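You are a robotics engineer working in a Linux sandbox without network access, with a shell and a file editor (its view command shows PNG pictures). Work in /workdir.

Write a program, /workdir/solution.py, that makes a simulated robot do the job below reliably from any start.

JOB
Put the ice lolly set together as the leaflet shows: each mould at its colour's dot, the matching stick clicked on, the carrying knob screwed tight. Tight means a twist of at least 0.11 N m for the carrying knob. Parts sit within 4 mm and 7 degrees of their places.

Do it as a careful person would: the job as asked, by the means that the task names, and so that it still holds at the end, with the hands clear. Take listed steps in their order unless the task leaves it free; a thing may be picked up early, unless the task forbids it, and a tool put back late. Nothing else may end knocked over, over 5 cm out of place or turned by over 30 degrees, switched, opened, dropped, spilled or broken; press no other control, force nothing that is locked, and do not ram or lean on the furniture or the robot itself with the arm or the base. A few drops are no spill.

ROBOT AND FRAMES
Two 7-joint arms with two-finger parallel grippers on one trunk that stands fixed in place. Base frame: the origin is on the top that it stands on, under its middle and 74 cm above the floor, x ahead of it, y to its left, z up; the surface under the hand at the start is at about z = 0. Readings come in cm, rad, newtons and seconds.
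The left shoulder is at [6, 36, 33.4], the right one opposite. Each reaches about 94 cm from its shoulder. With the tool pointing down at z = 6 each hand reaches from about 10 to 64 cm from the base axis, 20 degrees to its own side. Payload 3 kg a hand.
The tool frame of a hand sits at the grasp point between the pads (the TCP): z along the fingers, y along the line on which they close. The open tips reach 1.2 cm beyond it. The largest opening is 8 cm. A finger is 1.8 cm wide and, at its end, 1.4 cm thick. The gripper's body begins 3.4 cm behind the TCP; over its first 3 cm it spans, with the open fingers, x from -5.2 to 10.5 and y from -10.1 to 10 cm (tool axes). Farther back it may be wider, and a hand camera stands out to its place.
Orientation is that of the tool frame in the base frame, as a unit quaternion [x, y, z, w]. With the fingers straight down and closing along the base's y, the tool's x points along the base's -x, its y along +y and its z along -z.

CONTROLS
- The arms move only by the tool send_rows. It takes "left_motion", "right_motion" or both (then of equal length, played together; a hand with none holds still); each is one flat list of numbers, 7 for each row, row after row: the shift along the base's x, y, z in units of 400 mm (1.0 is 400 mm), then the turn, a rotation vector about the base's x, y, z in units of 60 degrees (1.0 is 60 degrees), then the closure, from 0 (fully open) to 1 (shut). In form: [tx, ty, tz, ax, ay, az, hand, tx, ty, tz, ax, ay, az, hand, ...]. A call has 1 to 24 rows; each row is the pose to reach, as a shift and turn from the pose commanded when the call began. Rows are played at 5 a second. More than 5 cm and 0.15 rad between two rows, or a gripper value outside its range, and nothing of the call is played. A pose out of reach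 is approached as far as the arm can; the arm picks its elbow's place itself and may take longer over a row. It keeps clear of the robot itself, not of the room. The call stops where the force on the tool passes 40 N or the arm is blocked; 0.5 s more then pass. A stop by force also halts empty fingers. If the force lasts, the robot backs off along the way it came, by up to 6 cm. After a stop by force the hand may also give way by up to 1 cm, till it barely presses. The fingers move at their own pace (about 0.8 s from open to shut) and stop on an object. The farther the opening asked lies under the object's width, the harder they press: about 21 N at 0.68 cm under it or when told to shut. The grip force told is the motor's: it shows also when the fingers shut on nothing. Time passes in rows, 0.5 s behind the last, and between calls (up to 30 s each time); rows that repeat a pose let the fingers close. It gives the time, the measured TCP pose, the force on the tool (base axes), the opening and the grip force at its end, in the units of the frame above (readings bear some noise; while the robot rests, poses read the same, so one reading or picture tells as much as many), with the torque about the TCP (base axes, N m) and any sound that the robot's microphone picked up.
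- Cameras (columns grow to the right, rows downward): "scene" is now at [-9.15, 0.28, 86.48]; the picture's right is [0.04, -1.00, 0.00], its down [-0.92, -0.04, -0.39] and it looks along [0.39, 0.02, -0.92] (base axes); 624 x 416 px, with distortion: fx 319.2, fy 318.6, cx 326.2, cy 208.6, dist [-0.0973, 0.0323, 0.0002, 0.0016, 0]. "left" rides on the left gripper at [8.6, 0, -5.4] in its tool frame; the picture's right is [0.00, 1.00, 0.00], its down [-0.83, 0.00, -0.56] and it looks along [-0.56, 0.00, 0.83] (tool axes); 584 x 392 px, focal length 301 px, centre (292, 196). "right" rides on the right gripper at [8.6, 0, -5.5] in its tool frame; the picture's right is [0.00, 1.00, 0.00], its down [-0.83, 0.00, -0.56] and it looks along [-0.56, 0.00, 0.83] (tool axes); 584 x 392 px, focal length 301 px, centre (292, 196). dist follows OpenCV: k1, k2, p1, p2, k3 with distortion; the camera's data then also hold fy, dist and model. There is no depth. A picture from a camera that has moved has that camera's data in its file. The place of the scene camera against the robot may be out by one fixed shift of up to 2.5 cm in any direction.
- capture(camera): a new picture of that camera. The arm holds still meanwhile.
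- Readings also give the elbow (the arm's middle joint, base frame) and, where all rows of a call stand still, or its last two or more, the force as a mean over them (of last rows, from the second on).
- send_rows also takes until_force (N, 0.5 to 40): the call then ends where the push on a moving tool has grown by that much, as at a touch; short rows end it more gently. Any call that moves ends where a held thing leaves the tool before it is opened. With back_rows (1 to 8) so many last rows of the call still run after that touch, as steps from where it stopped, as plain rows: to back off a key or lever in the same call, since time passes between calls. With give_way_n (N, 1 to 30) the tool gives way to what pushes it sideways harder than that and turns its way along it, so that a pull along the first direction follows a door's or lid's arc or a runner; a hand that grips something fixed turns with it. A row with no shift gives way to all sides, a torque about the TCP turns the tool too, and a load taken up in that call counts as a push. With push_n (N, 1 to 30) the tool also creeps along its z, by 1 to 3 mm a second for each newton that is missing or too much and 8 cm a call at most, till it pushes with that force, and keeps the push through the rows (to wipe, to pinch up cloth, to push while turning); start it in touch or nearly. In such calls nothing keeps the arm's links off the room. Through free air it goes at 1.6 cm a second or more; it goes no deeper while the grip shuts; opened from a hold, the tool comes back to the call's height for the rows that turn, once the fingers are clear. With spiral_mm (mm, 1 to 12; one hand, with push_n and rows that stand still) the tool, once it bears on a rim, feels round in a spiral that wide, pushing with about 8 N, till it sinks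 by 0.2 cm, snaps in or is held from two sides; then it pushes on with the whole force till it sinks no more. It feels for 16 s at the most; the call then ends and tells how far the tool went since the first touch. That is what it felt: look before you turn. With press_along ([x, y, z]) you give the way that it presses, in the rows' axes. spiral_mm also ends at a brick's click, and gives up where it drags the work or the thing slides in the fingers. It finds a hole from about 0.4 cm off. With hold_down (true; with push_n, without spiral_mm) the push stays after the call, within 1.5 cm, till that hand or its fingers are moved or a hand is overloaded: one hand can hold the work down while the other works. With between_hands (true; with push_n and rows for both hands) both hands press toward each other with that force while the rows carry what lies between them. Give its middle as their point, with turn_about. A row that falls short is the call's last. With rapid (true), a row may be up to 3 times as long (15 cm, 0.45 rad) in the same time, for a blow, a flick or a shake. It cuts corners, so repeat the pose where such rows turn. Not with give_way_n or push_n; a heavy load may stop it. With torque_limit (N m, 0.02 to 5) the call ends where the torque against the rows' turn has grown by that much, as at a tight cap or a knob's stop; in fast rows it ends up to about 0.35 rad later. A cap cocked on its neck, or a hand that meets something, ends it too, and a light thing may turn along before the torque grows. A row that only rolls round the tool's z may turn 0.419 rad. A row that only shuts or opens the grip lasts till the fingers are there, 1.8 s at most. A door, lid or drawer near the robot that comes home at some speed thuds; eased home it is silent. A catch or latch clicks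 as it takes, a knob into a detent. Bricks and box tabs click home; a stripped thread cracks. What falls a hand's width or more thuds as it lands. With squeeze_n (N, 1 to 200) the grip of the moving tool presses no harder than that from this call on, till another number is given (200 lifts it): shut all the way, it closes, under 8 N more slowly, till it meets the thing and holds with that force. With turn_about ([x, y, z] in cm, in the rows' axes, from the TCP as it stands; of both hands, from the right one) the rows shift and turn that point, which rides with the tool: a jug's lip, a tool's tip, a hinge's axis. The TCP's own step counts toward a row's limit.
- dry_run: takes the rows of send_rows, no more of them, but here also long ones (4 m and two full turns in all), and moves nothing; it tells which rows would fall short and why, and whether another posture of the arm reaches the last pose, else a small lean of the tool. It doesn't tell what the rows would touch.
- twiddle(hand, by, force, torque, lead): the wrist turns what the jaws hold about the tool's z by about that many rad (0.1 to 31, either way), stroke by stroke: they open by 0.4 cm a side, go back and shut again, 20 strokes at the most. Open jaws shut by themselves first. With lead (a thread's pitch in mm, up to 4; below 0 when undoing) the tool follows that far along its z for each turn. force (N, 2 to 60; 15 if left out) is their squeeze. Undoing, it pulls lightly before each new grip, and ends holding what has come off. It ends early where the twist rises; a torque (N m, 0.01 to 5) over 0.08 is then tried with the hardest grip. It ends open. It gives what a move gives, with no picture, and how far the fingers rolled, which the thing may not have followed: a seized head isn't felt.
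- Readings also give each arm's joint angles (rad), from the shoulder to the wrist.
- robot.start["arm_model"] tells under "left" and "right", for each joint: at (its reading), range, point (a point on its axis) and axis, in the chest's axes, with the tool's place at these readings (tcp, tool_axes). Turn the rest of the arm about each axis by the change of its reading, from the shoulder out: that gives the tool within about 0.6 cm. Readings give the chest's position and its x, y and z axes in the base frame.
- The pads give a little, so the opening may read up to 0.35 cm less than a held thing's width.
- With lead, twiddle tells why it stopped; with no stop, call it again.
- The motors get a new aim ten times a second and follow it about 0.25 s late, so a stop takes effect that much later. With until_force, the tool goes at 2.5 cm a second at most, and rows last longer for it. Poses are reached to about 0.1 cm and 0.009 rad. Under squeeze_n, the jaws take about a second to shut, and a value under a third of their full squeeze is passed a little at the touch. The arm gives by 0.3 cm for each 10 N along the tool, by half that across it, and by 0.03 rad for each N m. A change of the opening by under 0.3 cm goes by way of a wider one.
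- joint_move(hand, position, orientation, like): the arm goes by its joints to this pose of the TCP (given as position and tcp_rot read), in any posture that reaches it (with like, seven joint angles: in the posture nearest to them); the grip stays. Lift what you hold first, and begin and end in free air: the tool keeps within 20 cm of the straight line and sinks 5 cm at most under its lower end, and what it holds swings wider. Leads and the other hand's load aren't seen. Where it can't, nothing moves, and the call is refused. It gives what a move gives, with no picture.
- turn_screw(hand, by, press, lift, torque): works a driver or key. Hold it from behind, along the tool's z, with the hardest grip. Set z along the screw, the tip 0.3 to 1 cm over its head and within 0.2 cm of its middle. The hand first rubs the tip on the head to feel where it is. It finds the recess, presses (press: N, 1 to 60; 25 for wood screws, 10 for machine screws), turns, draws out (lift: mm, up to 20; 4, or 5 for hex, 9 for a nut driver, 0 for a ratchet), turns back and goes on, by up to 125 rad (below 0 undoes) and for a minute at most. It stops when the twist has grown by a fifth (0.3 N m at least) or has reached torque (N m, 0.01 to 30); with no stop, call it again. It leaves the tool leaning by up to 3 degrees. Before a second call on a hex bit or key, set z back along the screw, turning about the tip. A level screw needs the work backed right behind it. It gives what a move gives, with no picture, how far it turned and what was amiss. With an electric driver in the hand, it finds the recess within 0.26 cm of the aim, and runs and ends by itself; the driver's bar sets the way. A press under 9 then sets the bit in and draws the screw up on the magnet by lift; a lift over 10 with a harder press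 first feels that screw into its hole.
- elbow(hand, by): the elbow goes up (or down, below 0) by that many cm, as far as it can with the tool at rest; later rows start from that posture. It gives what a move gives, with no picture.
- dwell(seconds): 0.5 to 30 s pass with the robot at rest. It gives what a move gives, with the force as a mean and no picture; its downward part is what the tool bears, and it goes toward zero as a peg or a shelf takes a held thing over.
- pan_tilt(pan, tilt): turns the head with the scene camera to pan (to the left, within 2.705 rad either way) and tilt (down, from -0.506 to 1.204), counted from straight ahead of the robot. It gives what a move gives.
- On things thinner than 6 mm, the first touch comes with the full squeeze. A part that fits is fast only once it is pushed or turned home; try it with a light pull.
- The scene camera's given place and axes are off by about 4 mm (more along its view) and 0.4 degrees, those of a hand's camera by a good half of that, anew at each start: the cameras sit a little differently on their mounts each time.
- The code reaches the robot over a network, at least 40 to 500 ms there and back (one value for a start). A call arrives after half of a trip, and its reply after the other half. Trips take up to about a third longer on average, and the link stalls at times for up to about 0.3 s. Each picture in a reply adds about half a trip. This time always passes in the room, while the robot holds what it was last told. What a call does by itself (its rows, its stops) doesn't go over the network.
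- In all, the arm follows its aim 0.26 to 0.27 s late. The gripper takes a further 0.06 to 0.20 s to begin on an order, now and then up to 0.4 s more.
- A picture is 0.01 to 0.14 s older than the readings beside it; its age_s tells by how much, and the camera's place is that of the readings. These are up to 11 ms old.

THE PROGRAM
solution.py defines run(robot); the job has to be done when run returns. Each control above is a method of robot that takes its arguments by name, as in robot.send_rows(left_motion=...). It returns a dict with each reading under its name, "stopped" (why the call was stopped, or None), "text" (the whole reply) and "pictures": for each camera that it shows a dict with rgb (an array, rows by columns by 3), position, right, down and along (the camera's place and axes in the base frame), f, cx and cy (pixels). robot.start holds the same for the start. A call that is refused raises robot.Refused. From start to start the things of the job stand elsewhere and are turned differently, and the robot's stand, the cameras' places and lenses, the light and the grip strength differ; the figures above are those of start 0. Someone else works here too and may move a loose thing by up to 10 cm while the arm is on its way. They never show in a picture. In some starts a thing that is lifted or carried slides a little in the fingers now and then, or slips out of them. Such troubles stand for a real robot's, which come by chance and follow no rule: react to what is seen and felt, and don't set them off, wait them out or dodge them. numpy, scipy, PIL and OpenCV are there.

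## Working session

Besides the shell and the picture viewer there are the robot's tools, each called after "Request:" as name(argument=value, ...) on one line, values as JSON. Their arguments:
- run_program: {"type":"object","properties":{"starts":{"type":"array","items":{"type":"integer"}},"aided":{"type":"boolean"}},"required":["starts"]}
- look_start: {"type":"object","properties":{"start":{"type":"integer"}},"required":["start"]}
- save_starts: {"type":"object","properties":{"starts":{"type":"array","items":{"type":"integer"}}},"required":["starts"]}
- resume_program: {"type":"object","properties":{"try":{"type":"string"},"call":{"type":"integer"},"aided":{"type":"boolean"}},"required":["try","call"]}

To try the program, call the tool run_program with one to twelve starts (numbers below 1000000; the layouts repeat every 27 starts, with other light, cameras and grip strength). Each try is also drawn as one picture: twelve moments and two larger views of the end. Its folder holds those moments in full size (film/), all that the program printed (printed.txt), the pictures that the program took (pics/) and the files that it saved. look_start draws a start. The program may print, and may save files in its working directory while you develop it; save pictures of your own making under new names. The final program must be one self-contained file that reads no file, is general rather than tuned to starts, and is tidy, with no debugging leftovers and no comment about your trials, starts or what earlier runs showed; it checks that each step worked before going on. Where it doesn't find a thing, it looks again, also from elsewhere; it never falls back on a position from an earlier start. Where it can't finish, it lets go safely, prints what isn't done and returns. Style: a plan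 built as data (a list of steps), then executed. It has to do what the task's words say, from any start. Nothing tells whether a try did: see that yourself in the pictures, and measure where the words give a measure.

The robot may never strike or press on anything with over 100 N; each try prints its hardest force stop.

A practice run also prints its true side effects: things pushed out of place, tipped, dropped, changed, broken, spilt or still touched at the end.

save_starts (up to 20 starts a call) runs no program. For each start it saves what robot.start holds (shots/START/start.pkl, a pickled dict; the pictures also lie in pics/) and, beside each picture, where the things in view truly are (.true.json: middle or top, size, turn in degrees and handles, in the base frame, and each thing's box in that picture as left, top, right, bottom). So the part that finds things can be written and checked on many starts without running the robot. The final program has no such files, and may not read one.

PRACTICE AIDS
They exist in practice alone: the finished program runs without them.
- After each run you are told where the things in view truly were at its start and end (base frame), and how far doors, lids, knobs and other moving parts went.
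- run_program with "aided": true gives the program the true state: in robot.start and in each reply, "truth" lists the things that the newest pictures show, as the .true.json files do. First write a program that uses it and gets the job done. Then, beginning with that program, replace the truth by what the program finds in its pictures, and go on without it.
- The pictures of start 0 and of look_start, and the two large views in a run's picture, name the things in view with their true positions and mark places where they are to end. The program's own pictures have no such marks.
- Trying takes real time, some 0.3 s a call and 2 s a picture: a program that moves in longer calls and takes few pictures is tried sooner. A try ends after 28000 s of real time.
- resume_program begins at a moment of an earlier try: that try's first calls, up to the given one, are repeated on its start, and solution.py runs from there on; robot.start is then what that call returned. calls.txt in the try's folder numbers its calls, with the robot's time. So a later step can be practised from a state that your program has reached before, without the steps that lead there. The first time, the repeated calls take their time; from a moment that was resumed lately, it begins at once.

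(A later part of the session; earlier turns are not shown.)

```bash
cd /workdir; ls runs | tail -20; ls -la runs/034*1010*; sed -n 425,545p runs/034*1010*/dev.txt | cut -c1-220
```

```text
031_start15
031_start4
032_start1000
032_start1001
032_start1002
032_start1003
032_start1004
032_start1005
032_start1006
032_start1007
032_start1008
032_start1009
034_start1
034_start1000
034_start1001
034_start1007
034_start1009
034_start1010
034_start1011
034_start1012
total 1772
drwxr-xr-x   2 agent agent    4096 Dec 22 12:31 .
drwxr-xr-x 119 agent agent    4096 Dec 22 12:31 ..
-rw-r--r--   1 agent agent   33141 Jan  1  1970 calls.txt
-rw-r--r--   1 agent agent  157322 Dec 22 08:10 dev.txt
-rw-r--r--   1 agent agent 1472738 Jan  1  1970 film.png
-rw-r--r--   1 agent agent    3513 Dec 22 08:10 printed.txt
-rw-r--r--   1 agent agent  130611 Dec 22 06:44 solution.py
[330 849s]    joint_move left [57.35 -3.07 43.18] o 2.61 F [0.6, -0.2, 0.4] Tz 0.02     
[331 852s]    joint_move left [ 26.6  -38.    14.46] o 2.61 F [-0.4, -0.9, -0.2] Tz -0.03     
[332 852s]   pic 67 left
[332 852s] refit orange stick 0.95 moved [ 0.   -0.02 -0.02 -0.01 -0.01 -0.  ] ERR [-0.   -0.08 -0.05] tilt 68/68 yaw -6 (0.1s)
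[332 852s] pick orange stick cost 5.6 right z3.7 w1.2 p45 s0.5 k30 q[ 1.17  1.02 -1.35  2.55  1.02  1.51  1.62] out[0. 0. 0.] (1.1s)
[333 855s]    send_rows right [ 43.31 -36.03  64.4 ] o 3.76 F [0.6, 0.0, 0.2] Tz -0.01     
[334 858s]    joint_move left [57.28 -3.03 43.46] o 2.61 F [0.1, 0.5, -0.6] Tz 0.0     
[335 860s]    joint_move left [43.31 36.04 64.37] o 2.61 F [0.9, 0.6, 0.7] Tz -0.02     
[336 863s]    joint_move right [ 43.23 -36.96  23.79] o 3.76 F [0.0, -1.0, -1.1] Tz 0.05     
[337 866s]    joint_move right [ 36.42 -40.43  17.82] o 3.76 F [0.5, -0.6, -0.9] Tz 0.03     
[338 868s]    joint_move right [ 34.27 -43.31  21.88] o 3.76 F [0.1, 0.2, 0.0] Tz -0.02     
[339 870s]    joint_move right [ 34.33 -43.26   7.82] o 3.76 F [-0.9, -0.3, 0.3] Tz -0.01     
[340 870s]   pic 68 right
[340 870s] refit orange stick 0.77 moved [-0.15 -0.06 -0.08  0.01 -0.02  0.04] ERR [-0.16 -0.12 -0.11] tilt 67/68 yaw -1 (0.1s)
[340 870s] confirm orange stick ERR [-0.01 -0.06 -0.01] tilt 69/68 yaw -2 (0.3s)
[341 872s]    send_rows right [ 34.33 -43.39   7.81] o 3.76 F [0.7, 0.0, -0.3] Tz 0.0     
[342 875s]    send_rows right [ 31.8  -41.82   3.77] o 3.76 F [-0.5, 0.2, 0.6] Tz -0.02 {'until_force': 3.0}    
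[343 877s]    send_rows right [ 31.8  -41.81   3.76] o 1.16 F [0.4, 0.2, -0.6] Tz 0.06     
[344 878s]    send_rows right [ 31.8  -41.81   3.77] o 1.16 F [-0.7, 0.3, 0.7] Tz -0.02 {'until_force': 10}    
[345 880s]    send_rows right [ 31.78 -41.83   6.27] o 1.16 F [0.1, 0.0, -0.3] Tz -0.02 {'until_force': 10}    
[346 883s]    send_rows right [ 31.79 -41.8    9.3 ] o 1.16 F [-0.8, 0.1, -0.5] Tz 0.01 {'until_force': 10}    
[347 883s]   pic 69 right
[347 883s] inspect orange stick None held [-2.33 -0.    2.79] z[ 0.71  0.   -0.7 ] ERR [ 0.07  0.57 -0.97] tilt 71/86 yaw -30 (0.0s)
[348 885s]    joint_move right [ 37.68 -45.65  18.93] o 1.16 F [0.5, -0.6, -0.8] Tz -0.05     
[349 885s] REFUSED joint_move it found no way there; nothing moved right [ 1.55  0.09 -1.07  2.44  0.16  1.75  1.04] from [array([ 0. , -0.6,  0. ,  1.9, -0. ,  1.6,  0. ]), array([ 1.21,  0.89, -1.62,  2.42,  0.74,  1.6
[350 888s]    joint_move right [ 32.95 -31.78  17.82] o 1.16 F [0.5, 0.2, -0.2] Tz 0.0     
[351 890s]    joint_move right [ 27.28 -21.84  21.83] o 1.16 F [1.0, -0.6, -0.7] Tz 0.01     
[352 893s]    joint_move right [20.42  0.37 19.23] o 1.16 F [-0.3, 0.7, -0.7] Tz -0.03     
[353 893s]   pic 70 right
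[353 893s] inspect orange stick 0.87 held [-2.82  0.01  1.98] z[ 0.71  0.   -0.7 ] ERR [-0.12 -0.14  0.03] tilt 1/18 yaw 0 (0.0s)
[353 893s] find_seat [20.33  0.24  7.6 ] ERR [-0.07  0.24 -0.  ] tilt 0/0 yaw 1 (0.1s)
[354 895s]    send_rows right [20.22 -0.31 18.96] o 1.16 F [0.4, -0.3, 0.6] Tz 0.0     
[355 898s]    send_rows right [20.32 -0.24 16.3 ] o 1.16 F [0.7, -1.2, 0.6] Tz 0.0 {'until_force': 10} stopped in row 10 (right hand): FORCE   
[356 899s]    send_rows right [20.28 -0.34 18.9 ] o 1.16 F [0.0, -0.3, -0.1] Tz -0.01     
[356 899s] PRINT Trying to click the orange stick on: it did not go into its seat.
[357 903s]    joint_move right [39.29 -7.74 19.77] o 1.16 F [0.0, -0.8, -0.3] Tz 0.01     
[358 906s]    joint_move right [ 50.   -28.03  14.97] o 1.16 F [0.0, -0.9, -0.6] Tz 0.03     DQ like [ 0.25  0.04 -0.07  2.58  0.01  0.53 -2.97] got [ 0.45  0.04 -0.27  2.57  0.02  0.53 -2.97]
[359 906s]   pic 71 right
[359 906s] inspect orange stick None held [-2.82  0.01  1.98] z[ 0.71  0.   -0.7 ] ERR [ 0.08 -0.14 -0.11] tilt 45/63 yaw 1 (0.1s)
[360 910s]    joint_move right [39.32 -7.79 19.89] o 1.16 F [0.2, -0.3, 0.2] Tz 0.01     
[361 913s]    joint_move right [20.2  -0.41 19.01] o 1.16 F [-0.2, 0.2, 0.1] Tz 0.02     
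[362 913s]   pic 72 right
[362 913s] inspect orange stick None held [-2.82  0.01  1.98] z[ 0.71  0.   -0.7 ] ERR [-0.05 -0.13  0.01] tilt 1/18 yaw 1 (0.0s)
[362 913s] find_seat [20.35  0.09  7.6 ] ERR [-0.05  0.09 -0.  ] tilt 0/0 yaw 0 (0.1s)
[363 915s]    send_rows right [20.24 -0.41 19.01] o 1.16 F [0.4, -1.2, -1.0] Tz 0.02     
[364 920s]    send_rows right [20.23 -0.51 12.02] o 1.16 F [0.3, -1.3, -0.5] Tz 0.01 {'until_force': 10}    
[365 922s]    send_rows right [20.25 -0.51 11.7 ] o 1.16 F [0.4, -2.2, 1.6] Tz -0.03 {'until_force': 8} stopped in row 5 (right hand): FORCE   
[366 924s]    send_rows right [20.33 -0.16 12.01] o 1.16 F [-0.8, -2.0, -0.2] Tz 0.02 {'until_force': 10}    
[367 926s]    send_rows right [20.36 -0.17 11.74] o 1.16 F [-0.1, 0.0, 2.3] Tz -0.01 {'until_force': 8} stopped in row 5 (right hand): FORCE   
[368 927s]    send_rows right [20.24 -0.77 12.02] o 1.16 F [0.0, -0.5, 0.9] Tz -0.02 {'until_force': 10}    
[369 929s]    send_rows right [20.26 -0.74 11.58] o 1.16 F [-0.5, 0.3, 1.7] Tz -0.03 {'until_force': 8} stopped in row 6 (right hand): FORCE   
[370 931s]    send_rows right [20.01 -0.24 12.01] o 1.16 F [-0.1, -0.2, 0.3] Tz -0.02 {'until_force': 10}    
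[371 933s]    send_rows right [20.09 -0.3  11.74] o 1.16 F [-0.4, -1.1, 1.7] Tz -0.01 {'until_force': 8} stopped in row 5 (right hand): FORCE   
[372 934s]    send_rows right [20.49 -0.64 12.05] o 1.16 F [0.5, 1.0, 0.6] Tz -0.01 {'until_force': 10}    
[373 937s]    send_rows right [20.49 -0.65 11.63] o 1.16 F [-0.6, -0.6, 1.8] Tz -0.02 {'until_force': 8} stopped in row 6 (right hand): FORCE   
[374 938s]    send_rows right [19.9  -0.58 11.92] o 1.16 F [-0.6, 1.3, 0.1] Tz 0.0 {'until_force': 10}    
[375 940s]    send_rows right [20.01 -0.54 11.72] o 1.16 F [0.6, -0.3, 1.1] Tz 0.02 {'until_force': 8} stopped in row 5 (right hand): FORCE   
[376 942s]    send_rows right [20.57 -0.33 12.07] o 1.16 F [0.3, 1.0, 0.3] Tz 0.01 {'until_force': 10}    
[377 944s]    send_rows right [20.52 -0.23 11.68] o 1.16 F [0.1, -0.3, 2.0] Tz 0.04 {'until_force': 8} stopped in row 6 (right hand): FORCE   
[378 946s]    send_rows right [20.31  0.06 12.01] o 1.16 F [-0.5, -2.0, -0.1] Tz -0.01 {'until_force': 10}    
[379 948s]    send_rows right [20.31  0.12 11.73] o 1.16 F [-0.9, -1.7, 3.2] Tz 0.0 {'until_force': 8} stopped in row 6 (right hand): FORCE   
[380 950s]    send_rows right [19.89 -0.97 12.06] o 1.16 F [-0.2, 0.2, -0.4] Tz 0.03 {'until_force': 10}    
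[381 951s]    send_rows right [19.92 -0.94 11.95] o 1.16 F [-0.3, -0.4, 3.8] Tz 0.01 {'until_force': 8} stopped in row 4 (right hand): FORCE   
[382 953s]    send_rows right [20.87 -0.26 11.95] o 1.16 F [-0.1, -0.5, -0.6] Tz 0.01 {'until_force': 10}    
[383 955s]    send_rows right [20.78 -0.27 11.77] o 1.16 F [-0.7, 0.2, 1.2] Tz -0.01 {'until_force': 8} stopped in row 5 (right hand): FORCE   
[384 957s]    send_rows right [19.65 -0.34 12.08] o 1.16 F [0.0, 0.9, -0.2] Tz 0.01 {'until_force': 10}    
[385 959s]    send_rows right [19.7  -0.32 11.93] o 1.16 F [1.7, 0.8, -0.1] Tz 0.02 {'until_force': 8} stopped in row 4 (right hand): FORCE   
[386 960s]    send_rows right [20.74 -0.81 12.01] o 1.16 F [-0.7, -0.9, 1.1] Tz -0.03 {'until_force': 10}    
[387 962s]    send_rows right [20.72 -0.77 11.96] o 1.16 F [-0.3, -0.5, 1.7] Tz -0.03 {'until_force': 8} stopped in row 4 (right hand): FORCE   
[388 964s]    send_rows right [20.01  0.12 12.04] o 1.16 F [-0.4, 0.1, -0.6] Tz -0.02 {'until_force': 10}    
[389 966s]    send_rows right [20.14  0.1  11.78] o 1.16 F [0.4, -0.2, 1.8] Tz 0.01 {'until_force': 8} stopped in row 5 (right hand): FORCE   
[390 968s]    send_rows right [20.18 -0.99 12.06] o 1.16 F [1.7, 1.0, 1.2] Tz -0.05 {'until_force': 10}    
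[391 970s]    send_rows right [20.2  -0.98 11.94] o 1.16 F [0.5, 0.3, 1.0] Tz 0.02 {'until_force': 8} stopped in row 4 (right hand): FORCE   
[392 971s]    send_rows right [20.59 -0.05 12.04] o 1.16 F [-1.6, -1.3, -1.6] Tz 0.02 {'until_force': 10}    
[393 973s]    send_rows right [20.59  0.02 11.92] o 1.16 F [-0.1, -0.2, 1.7] Tz 0.06 {'until_force': 8} stopped in row 4 (right hand): FORCE   
[394 975s]    send_rows right [19.72 -0.64 12.05] o 1.16 F [1.3, 0.7, 0.3] Tz -0.02 {'until_force': 10}    
[395 977s]    send_rows right [19.76 -0.61 11.88] o 1.16 F [0.5, -0.1, 1.2] Tz -0.01 {'until_force': 8} stopped in row 4 (right hand): FORCE   
[396 979s]    send_rows right [20.85 -0.49 12.04] o 1.16 F [-2.8, 0.1, 0.0] Tz 0.04 {'until_force': 10}    
[397 980s]    send_rows right [20.83 -0.46 11.87] o 1.16 F [-1.1, 0.5, 1.5] Tz 0.03 {'until_force': 8} stopped in row 4 (right hand): FORCE   
[398 982s]    send_rows right [19.77 -0.12 12.04] o 1.16 F [2.0, -1.2, -1.1] Tz 0.01 {'until_force': 10}    
[399 984s]    send_rows right [19.8  -0.1  11.88] o 1.16 F [0.1, 0.1, 0.6] Tz 0.02 {'until_force': 8} stopped in row 4 (right hand): FORCE   
[400 986s]    send_rows right [20.45 -0.92 12.08] o 1.16 F [-1.1, 2.3, 0.9] Tz -0.02 {'until_force': 10}    
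[401 988s]    send_rows right [20.48 -0.94 11.85] o 1.16 F [0.0, 2.1, 1.4] Tz -0.02 {'until_force': 8} stopped in row 5 (right hand): FORCE   
[402 990s]    send_rows right [20.42 -1.01 18.96] o 1.16 F [-0.9, 0.2, -0.5] Tz 0.02     
[402 990s] PRINT Trying to click the orange stick on: it did not go into its seat.
[403 993s]    joint_move right [39.15 -8.08 19.81] o 1.16 F [0.6, -0.6, 0.1] Tz 0.01     
[404 996s]    joint_move right [ 50.02 -27.97  15.03] o 1.16 F [0.1, 0.8, -1.0] Tz 0.01     DQ like [ 0.25  0.04 -0.07  2.58  0.01  0.53 -2.97] got [ 0.41  0.04 -0.22  2.58  0.02  0.53 -2.97]
[405 996s]   pic 73 right
[405 996s] inspect orange stick None held [-2.82  0.01  1.98] z[ 0.71  0.   -0.7 ] ERR [ 0.1  -0.07 -0.06] tilt 45/62 yaw 0 (0.0s)
[406 1000s]    joint_move right [39.27 -7.81 19.84] o 1.16 F [-0.2, -0.2, 0.0] Tz -0.01     
[407 1003s]    joint_move right [20.23 -0.43 19.  ] o 1.16 F [-0.6, -0.1, -0.3] Tz 0.01     
[408 1003s]   pic 74 right
[408 1003s] inspect orange stick None held [-2.82  0.01  1.98] z[ 0.71  0.   -0.7 ] ERR [-0.   -0.16  0.1 ] tilt 1/17 yaw 1 (0.1s)
[408 1003s] find_seat [20.67  0.94  7.6 ] ERR [ 0.17 -0.26 -7.4 ] tilt 0/13 yaw 1 (0.1s)
[409 1006s]    send_rows right [20.56  0.4  18.97] o 1.16 F [-0.5, 0.1, -0.1] Tz 0.0     
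[410 1009s]    send_rows right [20.55  0.38 15.39] o 1.16 F [-0.2, 0.2, 0.1] Tz 0.02 {'until_force': 10} stopped in row 12 (right hand): FORCE HEARD snap  
[411 1011s]    send_rows right [20.65  0.37 19.02] o 1.16 F [0.1, 0.3, 0.0] Tz -0.02     
[411 1011s] PRINT Trying to click the orange stick on: it did not go into its seat.
[412 1014s]    joint_move right [38.35 -8.89 21.25] o 1.16 F [0.7, 0.1, -0.4] Tz -0.01     DQ like [ 0.8   0.02 -0.08  2.33 -0.06  1.18 -1.56] got [ 1.01  0.02 -0.29  2.33 -0.06  1.19 -1.55]
[413 1017s]    joint_move right [ 50.01 -27.97  14.97] o 1.16 F [0.1, 1.1, -0.7] Tz -0.04     
[414 1017s]   pic 75 right
[414 1017s] inspect orange stick None held [-2.82  0.01  1.98] z[ 0.71  0.   -0.7 ] ERR [ 0.19  0.02 -0.11] tilt 45/62 yaw 0 (0.1s)
[415 1021s]    joint_move right [38.33 -8.89 21.24] o 1.16 F [-0.2, -0.3, 0.2] Tz 0.01     DQ like [ 0.8   0.02 -0.08  2.33 -0.06  1.18 -1.55] got [ 0.53  0.02  0.2   2.33 -0.07  1.18 -1.55]
[416 1024s]    joint_move right [20.55  0.41 19.02] o 1.16 F [-0.5, 0.4, 0.2] Tz 0.04     
[417 1024s]   pic 76 right
[417 1024s] inspect orange stick None held [-2.82  0.01  1.98] z[ 0.71  0.   -0.7 ] ERR [-0.1  -0.21  0.12] tilt 1/17 yaw 0 (0.1s)
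[417 1024s] find_seat [20.65  0.93  7.6 ] ERR [-0.15 -1.07 -8.1 ] tilt 0/17 yaw -0 (0.1s)
[418 1026s]    send_rows right [20.58  0.4  19.  ] o 1.16 F [0.5, 0.0, -0.6] Tz -0.01     
[419 1030s]    send_rows right [20.56  0.4  15.33] o 1.16 F [-0.2, 0.1, 2.7] Tz -0.01 {'until_force': 10} stopped in row 12 (right hand): FORCE   
[420 1031s]    send_rows right [20.56  0.36 19.02] o 1.16 F [0.6, -0.8, -0.6] Tz -0.03     
[420 1031s] PRINT Trying to click the orange stick on: it did not go into its seat.
[421 1035s]    joint_move right [38.21 -8.95 21.21] o 1.16 F [-0.8, -0.6, -0.6] Tz 0.04     DQ like [ 0.77  0.02 -0.05  2.34 -0.06  1.18 -1.55] got [ 0.95  0.02 -0.23  2.34 -0.06  1.18 -1.55]
[422 1038s]    joint_move right [ 49.99 -27.94  14.98] o 1.16 F [-0.4, 0.4, -0.5] Tz 0.0     
[423 1042s]    send_rows right [ 50.02 -27.94   6.91] o 1.16 F [0.1, 0.1, -0.2] Tz -0.01 {'until_force': 2.0} stopped in row 16 (right hand): FORCE   
[424 1044s]    send_rows right [ 49.92 -27.94   6.94] o 3.65 F [-0.1, 0.0, 0.0] Tz 0.01     
[425 1046s]    send_rows right [ 49.98 -27.94  11.96] o 3.65 F [-0.2, -0.6, 0.0] Tz 0.01     
[425 1046s] put_down right [ 49.98 -27.94  11.96] (0.5s)
[426 1048s]    joint_move right [ 51.02 -36.13  18.32] o 3.65 F [0.5, -0.9, 0.2] Tz 0.0     
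[427 1050s]    joint_move right [ 49.98 -46.43  15.1 ] o 3.65 F [0.6, -0.2, 0.1] Tz 0.02     
[428 1050s]   pic 77 right
[429 1056s]    joint_move right [ 44.29 -47.83  16.49] o 3.65 F [0.5, -0.1, -0.4] Tz -0.03     
```

```bash
cd /workdir; cat src/45_vision.py src/40_things.py
```

```text
# ----------------------------------------------------------------------------
# Pictures, and fitting shapes to them.
# ----------------------------------------------------------------------------

# Hue, its tolerance (degrees) and the saturation from which a colour counts.
HUES = {"red": (0, 11, 0.36), "orange": (24, 11, 0.57), "yellow": (50, 13, 0.55),
        "green": (128, 28, 0.26), "blue": (220, 18, 0.37), "purple": (266, 24, 0.22)}
WOOD_TINT = np.array([1.11, 1.0, 0.80])

PICTURE_DOWN = np.array([-0.8264, 0, -0.5631])
CAMERA_MOUNT = pose(np.stack([EY, PICTURE_DOWN, np.cross(EY, PICTURE_DOWN)], -1), (8.56, 0, -5.47))
MOUNT_SPREAD = np.array([0.13, 0.13, 0.27, 0.003, 0.003, 0.003])


def ramp(value, zero, one):
    return np.clip((value - zero) / (one - zero), 0, 1)


def kept(method):
    """Keeps the images, with values from 0 to 1, that a method of View works out."""
    @functools.wraps(method)
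    def recall(view, *arguments):
        key = (method.__name__,) + arguments
        if key not in view.maps:
            view.maps[key] = np.uint8(255 * method(view, *arguments) + 0.5)
        return np.float32(view.maps[key]) / 255
    return recall


class Lens:
    """What has been learnt about one camera: how it sits on its mount, and its colour cast."""

    def __init__(self):
        self.offset = np.eye(4)
        self.gains = np.ones(3, np.float32)

    def balance(self, views):
        wood = np.concatenate([view.rgb[view.map("wood") > 0.5][::20] for view in views])
        if len(wood) > 100:
            self.gains = np.clip(WOOD_TINT / np.median((wood + 1) / (wood[:, 1:2] + 1), 0), 0.85, 1.15).astype(np.float32)
        for view in views:
            view.maps.clear()


class View:
    """A picture, with the parts of the robot that may be in it.

    The picture's own data and the tool's reading both tell where the camera is; they are averaged.
    """

    def __init__(self, picture, tool, lens, robot):
        self.rgb = np.asarray(picture["rgb"], np.float32)
        self.given = pose(np.array([picture[k] for k in ("right", "down", "along")]).T, picture["position"])
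        gap = difference(self.given, tool @ CAMERA_MOUNT)
        if length(gap[:3]) < 0.3:
            self.given = nudged(self.given, gap / 2)
        self.focus, self.centre = picture["f"], np.array([picture["cx"], picture["cy"]]) - 0.5
        self.lens, self.robot = lens, robot[robot.distances(self.given[:3, 3]) > 1.0]
        self.maps = {}

    def pose(self):
        return self.given @ self.lens.offset

    def eye(self):
        return self.pose()[:3, 3]

    def project(self, points):
        """Pixel of each point, and its depth."""
        camera = self.pose()
        local = (points - camera[:3, 3]) @ camera[:3, :3]
        return self.centre + self.focus * local[..., :2] / np.maximum(local[..., 2:], 0.1), local[..., 2]

    def on_plane(self, pixels, z):
        camera = self.pose()
        rays = np.column_stack([(pixels - self.centre) / self.focus, np.ones(len(pixels))]) @ camera[:3, :3].T
        return camera[:3, 3] + rays * ((z - camera[2, 3]) / np.minimum(rays[:, 2], -1e-3))[:, None]

    def frames(self, pixels, border=3):
        return ((pixels > border) & (pixels < np.array(self.rgb.shape[1::-1]) - 1 - border)).all(-1)

    def shows(self, points, solids=Boxes()):
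        pixels, depth = self.project(points)
        shown = self.frames(pixels) & (depth > 1)
        shown[shown] = ~(self.robot + solids).hides(self.eye(), points[shown])
        return shown

    @kept
    def unmasked(self):
        """1 where the robot is not in the picture."""
        mask = np.ones(self.rgb.shape[:2], np.float32)
        for pixels, depth in zip(*self.project(self.robot.corners())):
            if (depth > 1.5).sum() > 3:
                cv2.fillConvexPoly(mask, cv2.convexHull(pixels[depth > 1.5].astype(np.int32)), 0)
        return mask

    def covered(self, solids):
        """1 where something stands before the table's top."""
        rows, columns = np.mgrid[2:self.rgb.shape[0]:4, 2:self.rgb.shape[1]:4]
        hidden = solids.hides(self.eye(), self.on_plane(np.column_stack([columns.ravel(), rows.ravel()]), 0.1))
        return cv2.resize(cv2.dilate(np.float32(hidden.reshape(rows.shape)), np.ones((3, 3))), self.rgb.shape[1::-1])

    @kept
    def specks(self, colour):
        """Like map, without the patches that are too large for a part."""
        sure = self.map(colour)
        size = int(6.5 * self.focus / max(self.eye()[2] - 9, 12) / 4) | 1
        large = cv2.morphologyEx(cv2.resize(sure, None, fx=0.25, fy=0.25, interpolation=cv2.INTER_AREA),
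                                 cv2.MORPH_OPEN, cv2.getStructuringElement(cv2.MORPH_ELLIPSE, (size, size)))
        return sure * ramp(cv2.resize(cv2.dilate(large, np.ones((3, 3))), sure.shape[::-1]), 0.6, 0.2)

    @kept
    def map(self, colour):
        """From 0 to 1 for each pixel: how surely it has that colour ("any" is any of the six)."""
        if colour == "any":
            return np.max([self.map(other) for other in COLOURS], 0)
        rgb = cv2.GaussianBlur(self.rgb, (0, 0), 0.5) * self.lens.gains
        hue, saturation, value = cv2.split(cv2.cvtColor(rgb, cv2.COLOR_RGB2HSV))
        saturation = saturation * value / (value + 3)
        if colour in HUES:
            middle, tolerance, least = HUES[colour]
            off = np.abs((hue - middle + 180) % 360 - 180)
            return ramp(off, tolerance + 4, tolerance - 3) * ramp(saturation, least - 0.08, least + 0.08)
        if colour == "paper":
            return ramp(saturation, 0.23, 0.13) * ramp(value, 40, 60)
        warmth = saturation * np.cos(np.radians(hue - 38))
        if colour == "wood":
            return ramp(warmth, 0.13, 0.22) * ramp(saturation, 0.6, 0.5) * ramp(np.abs(hue - 39), 22, 15)
        return ramp(warmth, 0.14, 0.04) * ramp(saturation, 0.36, 0.28) * ramp(value, 45, 70)


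def sample(image, pixels):
    flat = np.float32(pixels).reshape(-1, 2)
    padded = np.resize(flat, (len(flat) // 512 + 1, 512, 2))
    values = cv2.remap(image, padded, None, cv2.INTER_LINEAR, borderMode=cv2.BORDER_REPLICATE)
    return values.reshape((-1,) + image.shape[2:])[:len(flat)].reshape(pixels.shape[:-1] + image.shape[2:])


def silhouette(view, shape, T):
    """Points of a shape that lie on its outline in a picture, with the outward direction there."""
    hulls = []
    for piece in shape.pieces:
        pixels, depth = view.project(apply(T, piece))
        if depth.min() > 1:
            order = cv2.convexHull(np.float32(pixels), returnPoints=False).ravel()
            edge = pixels[np.roll(order, -1)] - pixels[order]
            hulls.append((piece[order], pixels[order], unit(edge[:, ::-1] * [1, -1]), length(edge)))
    spacing = max(2.0, sum(hull[3].sum() for hull in hulls) / 150)
    points, normals = [np.zeros((0, 3))], [np.zeros((0, 2))]
    for corners, pixels, outward, sides in hulls:
        ends = np.cumsum(sides)
        along = np.arange(spacing / 2, ends[-1], spacing)
        side = np.searchsorted(ends, along)
        share = (1 - (ends[side] - along) / sides[side])[:, None]
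        at = corners[side] * (1 - share) + np.roll(corners, -1, 0)[side] * share
        beside = view.project(apply(T, at))[0] + 1.5 * outward[side]
        free = np.full(len(at), not shape.is_hole or unit(view.eye() - T[:3, 3]) @ T[:3, 2] > 0.4)
        for _, others, their_outward, _ in hulls:
            if others is not pixels:
                free &= (beside @ their_outward.T - (others * their_outward).sum(1)).max(1) > 0.5
        points.append(at[free])
        normals.append(outward[side][free])
    return np.concatenate(points), np.concatenate(normals)


class Edges:
    """Where the outline of a shape really runs in one picture, looked for near where it should."""

    def __init__(self, view, shape, colour, T, solids, reach):
        points, normals = silhouette(view, shape, T)
        places = apply(T, points)
        pixels, depth = view.project(places)
        across = (normals @ view.pose()[:3, :2].T) * depth[:, None] / view.focus
        lifted = places + 0.3 * unit(view.eye() - places)
        shown = view.shows(lifted + 2 * across, solids) & view.shows(lifted - across, solids)
        self.view, self.points, self.normals = view, points[shown], normals[shown]
        self.pixels, self.weights, self.contrast = pixels[shown], np.zeros(0), np.zeros(0)
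        if shown.any():
            scale = 2 * view.focus / np.median(depth)
            self.trace(colour, shape.is_hole, int(np.clip(reach * scale, 4, 50)), int(np.clip(0.4 * scale, 6, 24)))

    def trace(self, colour, is_hole, half, gloss):
        """Searches half steps of half a pixel to each side.  Gloss may pale so many steps of a rim.

        Wood, and white that is asked for as "pale", may be told from their like by the shading alone.
        """
        steps = np.arange(-half - gloss, half + gloss + 1) / 2
        lines = self.pixels[:, None] + steps[:, None] * self.normals[:, None]
        sure, rgb = sample(self.view.map(colour), lines), np.sqrt(sample(self.view.rgb, lines) + 8)

        def moved(values, by):
            return values[..., gloss + by:values.shape[-1] - gloss + by]

        inside = np.max([moved(sure, -by) * (1 if by < 6 else 0.8) for by in range(2, gloss + 1, 2)], 0)
        light = np.log(rgb ** 2 @ [0.3, 0.59, 0.11])
        if is_hole:
            step = np.maximum(inside, moved(sure, 3)) * ramp(moved(light, 2) - moved(light, -3), 0, 0.25)
            slope = np.maximum(moved(light, 1) - moved(light, -1), 0)
        else:
            step = np.maximum(inside - (moved(sure, 4) + moved(sure, 6)) / 2, 0)
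            if colour in ("pale", "wood"):
                step = np.maximum(step, 0.8 * inside * ramp(np.abs(moved(light, 2) - moved(light, -2)), 0.02, 0.12))
            change = moved(rgb.transpose(2, 0, 1), 1) - moved(rgb.transpose(2, 0, 1), -1)
            slope = np.linalg.norm(change - 0.6 * change.mean(0), axis=0)
        steps = moved(steps, 0)
        fit = np.sqrt(step) * slope * np.exp(-0.5 * (steps / (0.45 * half)) ** 2)
        rows, best = np.arange(len(fit)), fit.argmax(1)
        window = np.clip(best[:, None] + np.arange(-3, 4), 0, 2 * half)
        peak = slope[rows[:, None], window]
        peak = np.maximum(peak - 0.5 * peak.max(1, keepdims=True), 0) + 1e-9
        offset = (peak * steps[window]).sum(1) / peak.sum(1)
        self.pixels = self.pixels + offset[:, None] * self.normals
        self.weights, self.contrast = step[rows, best], step[:, half]

    def misses(self, T):
        """By how many pixels the outline misses each edge."""
        return ((self.view.project(apply(T, self.points))[0] - self.pixels) * self.normals).sum(-1)


def settle(misses, weights, spread, prior, softness):
    """One robust step for parameters that are zero now; prior is where they are expected."""
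    steps = np.vstack([np.zeros(len(spread)), 1e-4 * np.eye(len(spread))])
    values = misses(steps)
    now, slopes = values[0], (values[1:] - values[0]).T / 1e-4
    step = np.zeros(len(spread))
    for _ in range(3):
        trust = 0.5 * weights / (1 + ((now + slopes @ step) / softness) ** 2) / softness ** 2
        information = slopes.T @ (trust[:, None] * slopes) + np.diag(spread ** -2.0)
        step = np.linalg.solve(information, prior / spread ** 2 - slopes.T @ (trust * now))
    return step


ANY_POSE = np.array([3, 3, 3, 0.6, 0.6, 0.6])
UPRIGHT = np.array([3, 3, 1, 0.004, 0.004, 0.6])
ON_TABLE = np.array([3, 3, 1e-3, 1e-4, 1e-4, 0.3])


def fit(views, outlines, T, solids, spread=ANY_POSE, reaches=(1.0, 0.7, 0.5, 0.3, 0.2, 0.15), frame=np.eye(4)):
    """The pose near T at which coloured outlines match the pictures best, and those edges.

    The pose may vary by about spread, in shifts and turns along the axes of frame.
    """
    expected, axes = T, np.kron(np.eye(2), frame[:3, :3])
    edges = []
    for reach in reaches:
        edges = [Edges(view, shape, colour, T, solids, reach) for view in views for shape, colour in outlines]
        edges = [found for found in edges if len(found.points)]
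        if not edges:
            break
        step = settle(lambda steps: np.hstack([found.misses(nudged(T, steps @ axes.T)) for found in edges]),
                      np.concatenate([found.weights for found in edges]), spread,
                      difference(T, expected) @ axes, max(0.6, 4 * reach))
        T = nudged(T, axes @ step)
    return T, edges


def match(edges):
    """From 0 to 1: how much of an outline is really there.  A few points alone count for little."""
    contrast = np.concatenate([np.zeros(0)] + [found.contrast for found in edges])
    return contrast.sum() / (len(contrast) + 25)
# ----------------------------------------------------------------------------
# The things of the job.  Each has its z along its upright axis and its x along
# its longer side.
# ----------------------------------------------------------------------------

def rounded(width, depth, radius, z):
    """The outline of a rectangle with round corners."""
    angle = np.pi / 2 * (np.arange(4)[:, None] + np.linspace(0, 1, 4))
    corner = np.array([[1, 1], [-1, 1], [-1, -1], [1, -1]]) * [width / 2 - radius, depth / 2 - radius]
    xy = corner[:, None] + radius * np.stack([np.cos(angle), np.sin(angle)], -1)
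    return np.column_stack([xy.reshape(-1, 2), np.full(16, z)])


def slab(width, depth, radius, low, high):
    return np.concatenate([rounded(width, depth, radius, z) for z in (low, high)])


def ring(radius, z, count=12):
    angle = 2 * np.pi * np.arange(count) / count
    return np.column_stack([radius * np.cos(angle), radius * np.sin(angle), np.full(count, z)])


def rod(radius, low, high):
    return np.concatenate([ring(radius, low), ring(radius, high)])


def tongue(width, thickness, root, tip):
    """A flat bar along z with a round end."""
    angle, out = np.linspace(0, np.pi, 7), np.sign(tip - root) * width / 2
    side = [(width / 2 * np.cos(a), tip - out + out * np.sin(a)) for a in angle]
    side += [(-width / 2, root), (width / 2, root)]
    return np.array([(x, y, z) for x, z in side for y in (-thickness / 2, thickness / 2)])


class Shape:
    """Convex pieces, each given by its corners, and boxes that enclose them.

    The heights are those of its middle where it stands upright: on the table or in a holder.
    A hole is the outline of an opening that faces up.
    """

    def __init__(self, *pieces, boxes=None, heights=(), is_round=False, is_hole=False):
        self.pieces, self.heights, self.is_round, self.is_hole = pieces, heights, is_round, is_hole
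        self.points = np.concatenate(pieces)
        self.boxes = boxes or Boxes.spanning(*[np.stack([p.min(0), p.max(0)], -1) for p in pieces])


COLOURS = ("red", "orange", "yellow", "green", "blue", "purple")

MOULD = Shape(np.concatenate([rounded(3.95, 1.95, 0.45, -4.0), rounded(4.6, 2.6, 0.5, 4.0)]),
              boxes=Boxes.spanning((-2.3, 2.3, -1.3, 1.3, 0, 4), (-2.12, 2.12, -1.12, 1.12, -4, 0)),
              heights=(4.0, 4.5, 6.2))
MOUTH = Shape(rounded(4.28, 2.3, 0.42, 4.0), is_hole=True)
STICK = Shape(tongue(1.2, 0.3, 0.3, -4.7), slab(3.8, 1.8, 0.3, 0.3, 0.9),
              slab(5.4, 3.2, 0.8, 0.9, 1.3), tongue(2.2, 1.2, 1.3, 4.7), heights=(4.7, 5.9, 7.6))
KNOB = Shape(rod(0.75, -5.15, -3.55), rod(0.6, -3.55, 3.45), rod(1.57, 3.45, 5.15),
             heights=(5.15, 5.65, 7.35, 11.0), is_round=True)
TOPS = {MOULD: MOUTH, STICK: STICK, KNOB: Shape(KNOB.pieces[-1])}

RACK_TOP, STUD_TOP, STAND_TOP, BLOCK_TOP = 5.14, 6.3, 6.8, 2.2
RACK = Shape(slab(22.6, 13.6, 0, 0, RACK_TOP), slab(0.7, 0.7, 0, RACK_TOP, STUD_TOP))
RACK_SLOTS = {colour: np.array([7.2 * (k % 3 - 1), 3.4 if k < 3 else -3.4, 0]) for k, colour in enumerate(COLOURS)}
RACK_DOTS = {colour: np.array([x, np.sign(y) * 5.75, RACK_TOP]) for colour, (x, y, _) in RACK_SLOTS.items()}
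DOTS = {colour: Shape(ring(0.755, 0, 24) + dot) for colour, dot in RACK_DOTS.items()}

BLOCK = Shape(slab(24, 23, 0, 0, BLOCK_TOP))
BLOCK_SLOTS = np.array([(x, y, 4.5) for x in (-7.8, 0, 7.8) for y in (0, 7.5)])

# The drying stand is a bridge: a plate on two walls.
STAND_HALF = np.array([12.5, 8.5])
STAND = Shape(slab(*2 * STAND_HALF, 0, 0, STAND_TOP),
              boxes=Boxes.spanning((-12.5, 12.5, -8.5, 8.5, 6.1, STAND_TOP),
                                   (-12.5, -11.8, -8.5, 8.5, 0, 6.1), (11.8, 12.5, -8.5, 8.5, 0, 6.1)))

# The leaflet stands like a tent; its printed side faces its -y.
LEAFLET_FOOT, LEAFLET_TOP = np.array([0, -9.65, 0]), np.array([0, 3.75, 26.5])
LEAFLET = Shape(
    np.array([edge + [x, 0, 0] for edge in (LEAFLET_FOOT, LEAFLET_TOP) for x in (-21, 21)]),
    boxes=(Boxes.spanning((-21, 21, 0, 0.6, 0, 29.7)).at(shift(LEAFLET_FOOT) @ turn(0, -0.468))
           + Boxes.spanning((-21, 21, -4, 9.65, 0, 9), (-21, 21, 0, 8, 9, 19), (-21, 21, 3, 6, 19, 26.5))))


class Thing:
    """Something on the table.  Its pose is None while it is in a hand or its place is not known."""

    def __init__(self, name, shape, colour="white"):
        self.name, self.shape, self.colour = name, shape, colour
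        self.pose = None

    def solids(self):
        return Boxes() if self.pose is None else self.shape.boxes.at(self.pose)


class Holder(Thing):
    """The rack or the drying stand; home is where it stood before it was slid aside."""

    def __init__(self, name, shape):
        super().__init__(name, shape)
        self.corner, self.home = shape.pieces[0].max(0), None

    def above(self):
        """The space from its plate upward."""
        x, y, z = self.corner + [1.2, 1.2, -0.7]
        return Boxes.spanning((-x, x, -y, y, z, 20)).at(self.pose)

    @property
    def is_home(self):
        return self.home is None or (self.pose is not None and length(self.pose[:3, 3] - self.home) < 2)


class Part(Thing):
    """A thing that belongs on the rack, at seat in the rack's frame."""

    def __init__(self, name, shape, colour, seat):
        super().__init__(name, shape, colour)
        self.seat, self.is_set, self.is_straight, self.is_tight = seat, False, True, False
        self.match, self.views, self.failed_grips, self.was_pressed = 0.0, [], [], False
        self.tracked_as = "pale" if colour == "white" else colour

    def forget(self):
        self.pose, self.match, self.views, self.is_set = None, 0.0, [], False

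    def lies(self):
        return self.pose is not None and self.pose[2, 2] < 0.85

    def is_in_holder(self):
        return not self.lies() and self.pose[2, 3] > self.shape.heights[0] + 0.25

    def top(self):
        """The outline that shows best while it stands in a holder."""
        return [(TOPS[self.shape], self.tracked_as)]

    def outlines(self, colour=None):
        shapes = (MOULD, MOUTH) if self.shape is MOULD else (self.shape,)
        return [(shape, colour or self.tracked_as) for shape in shapes]
```

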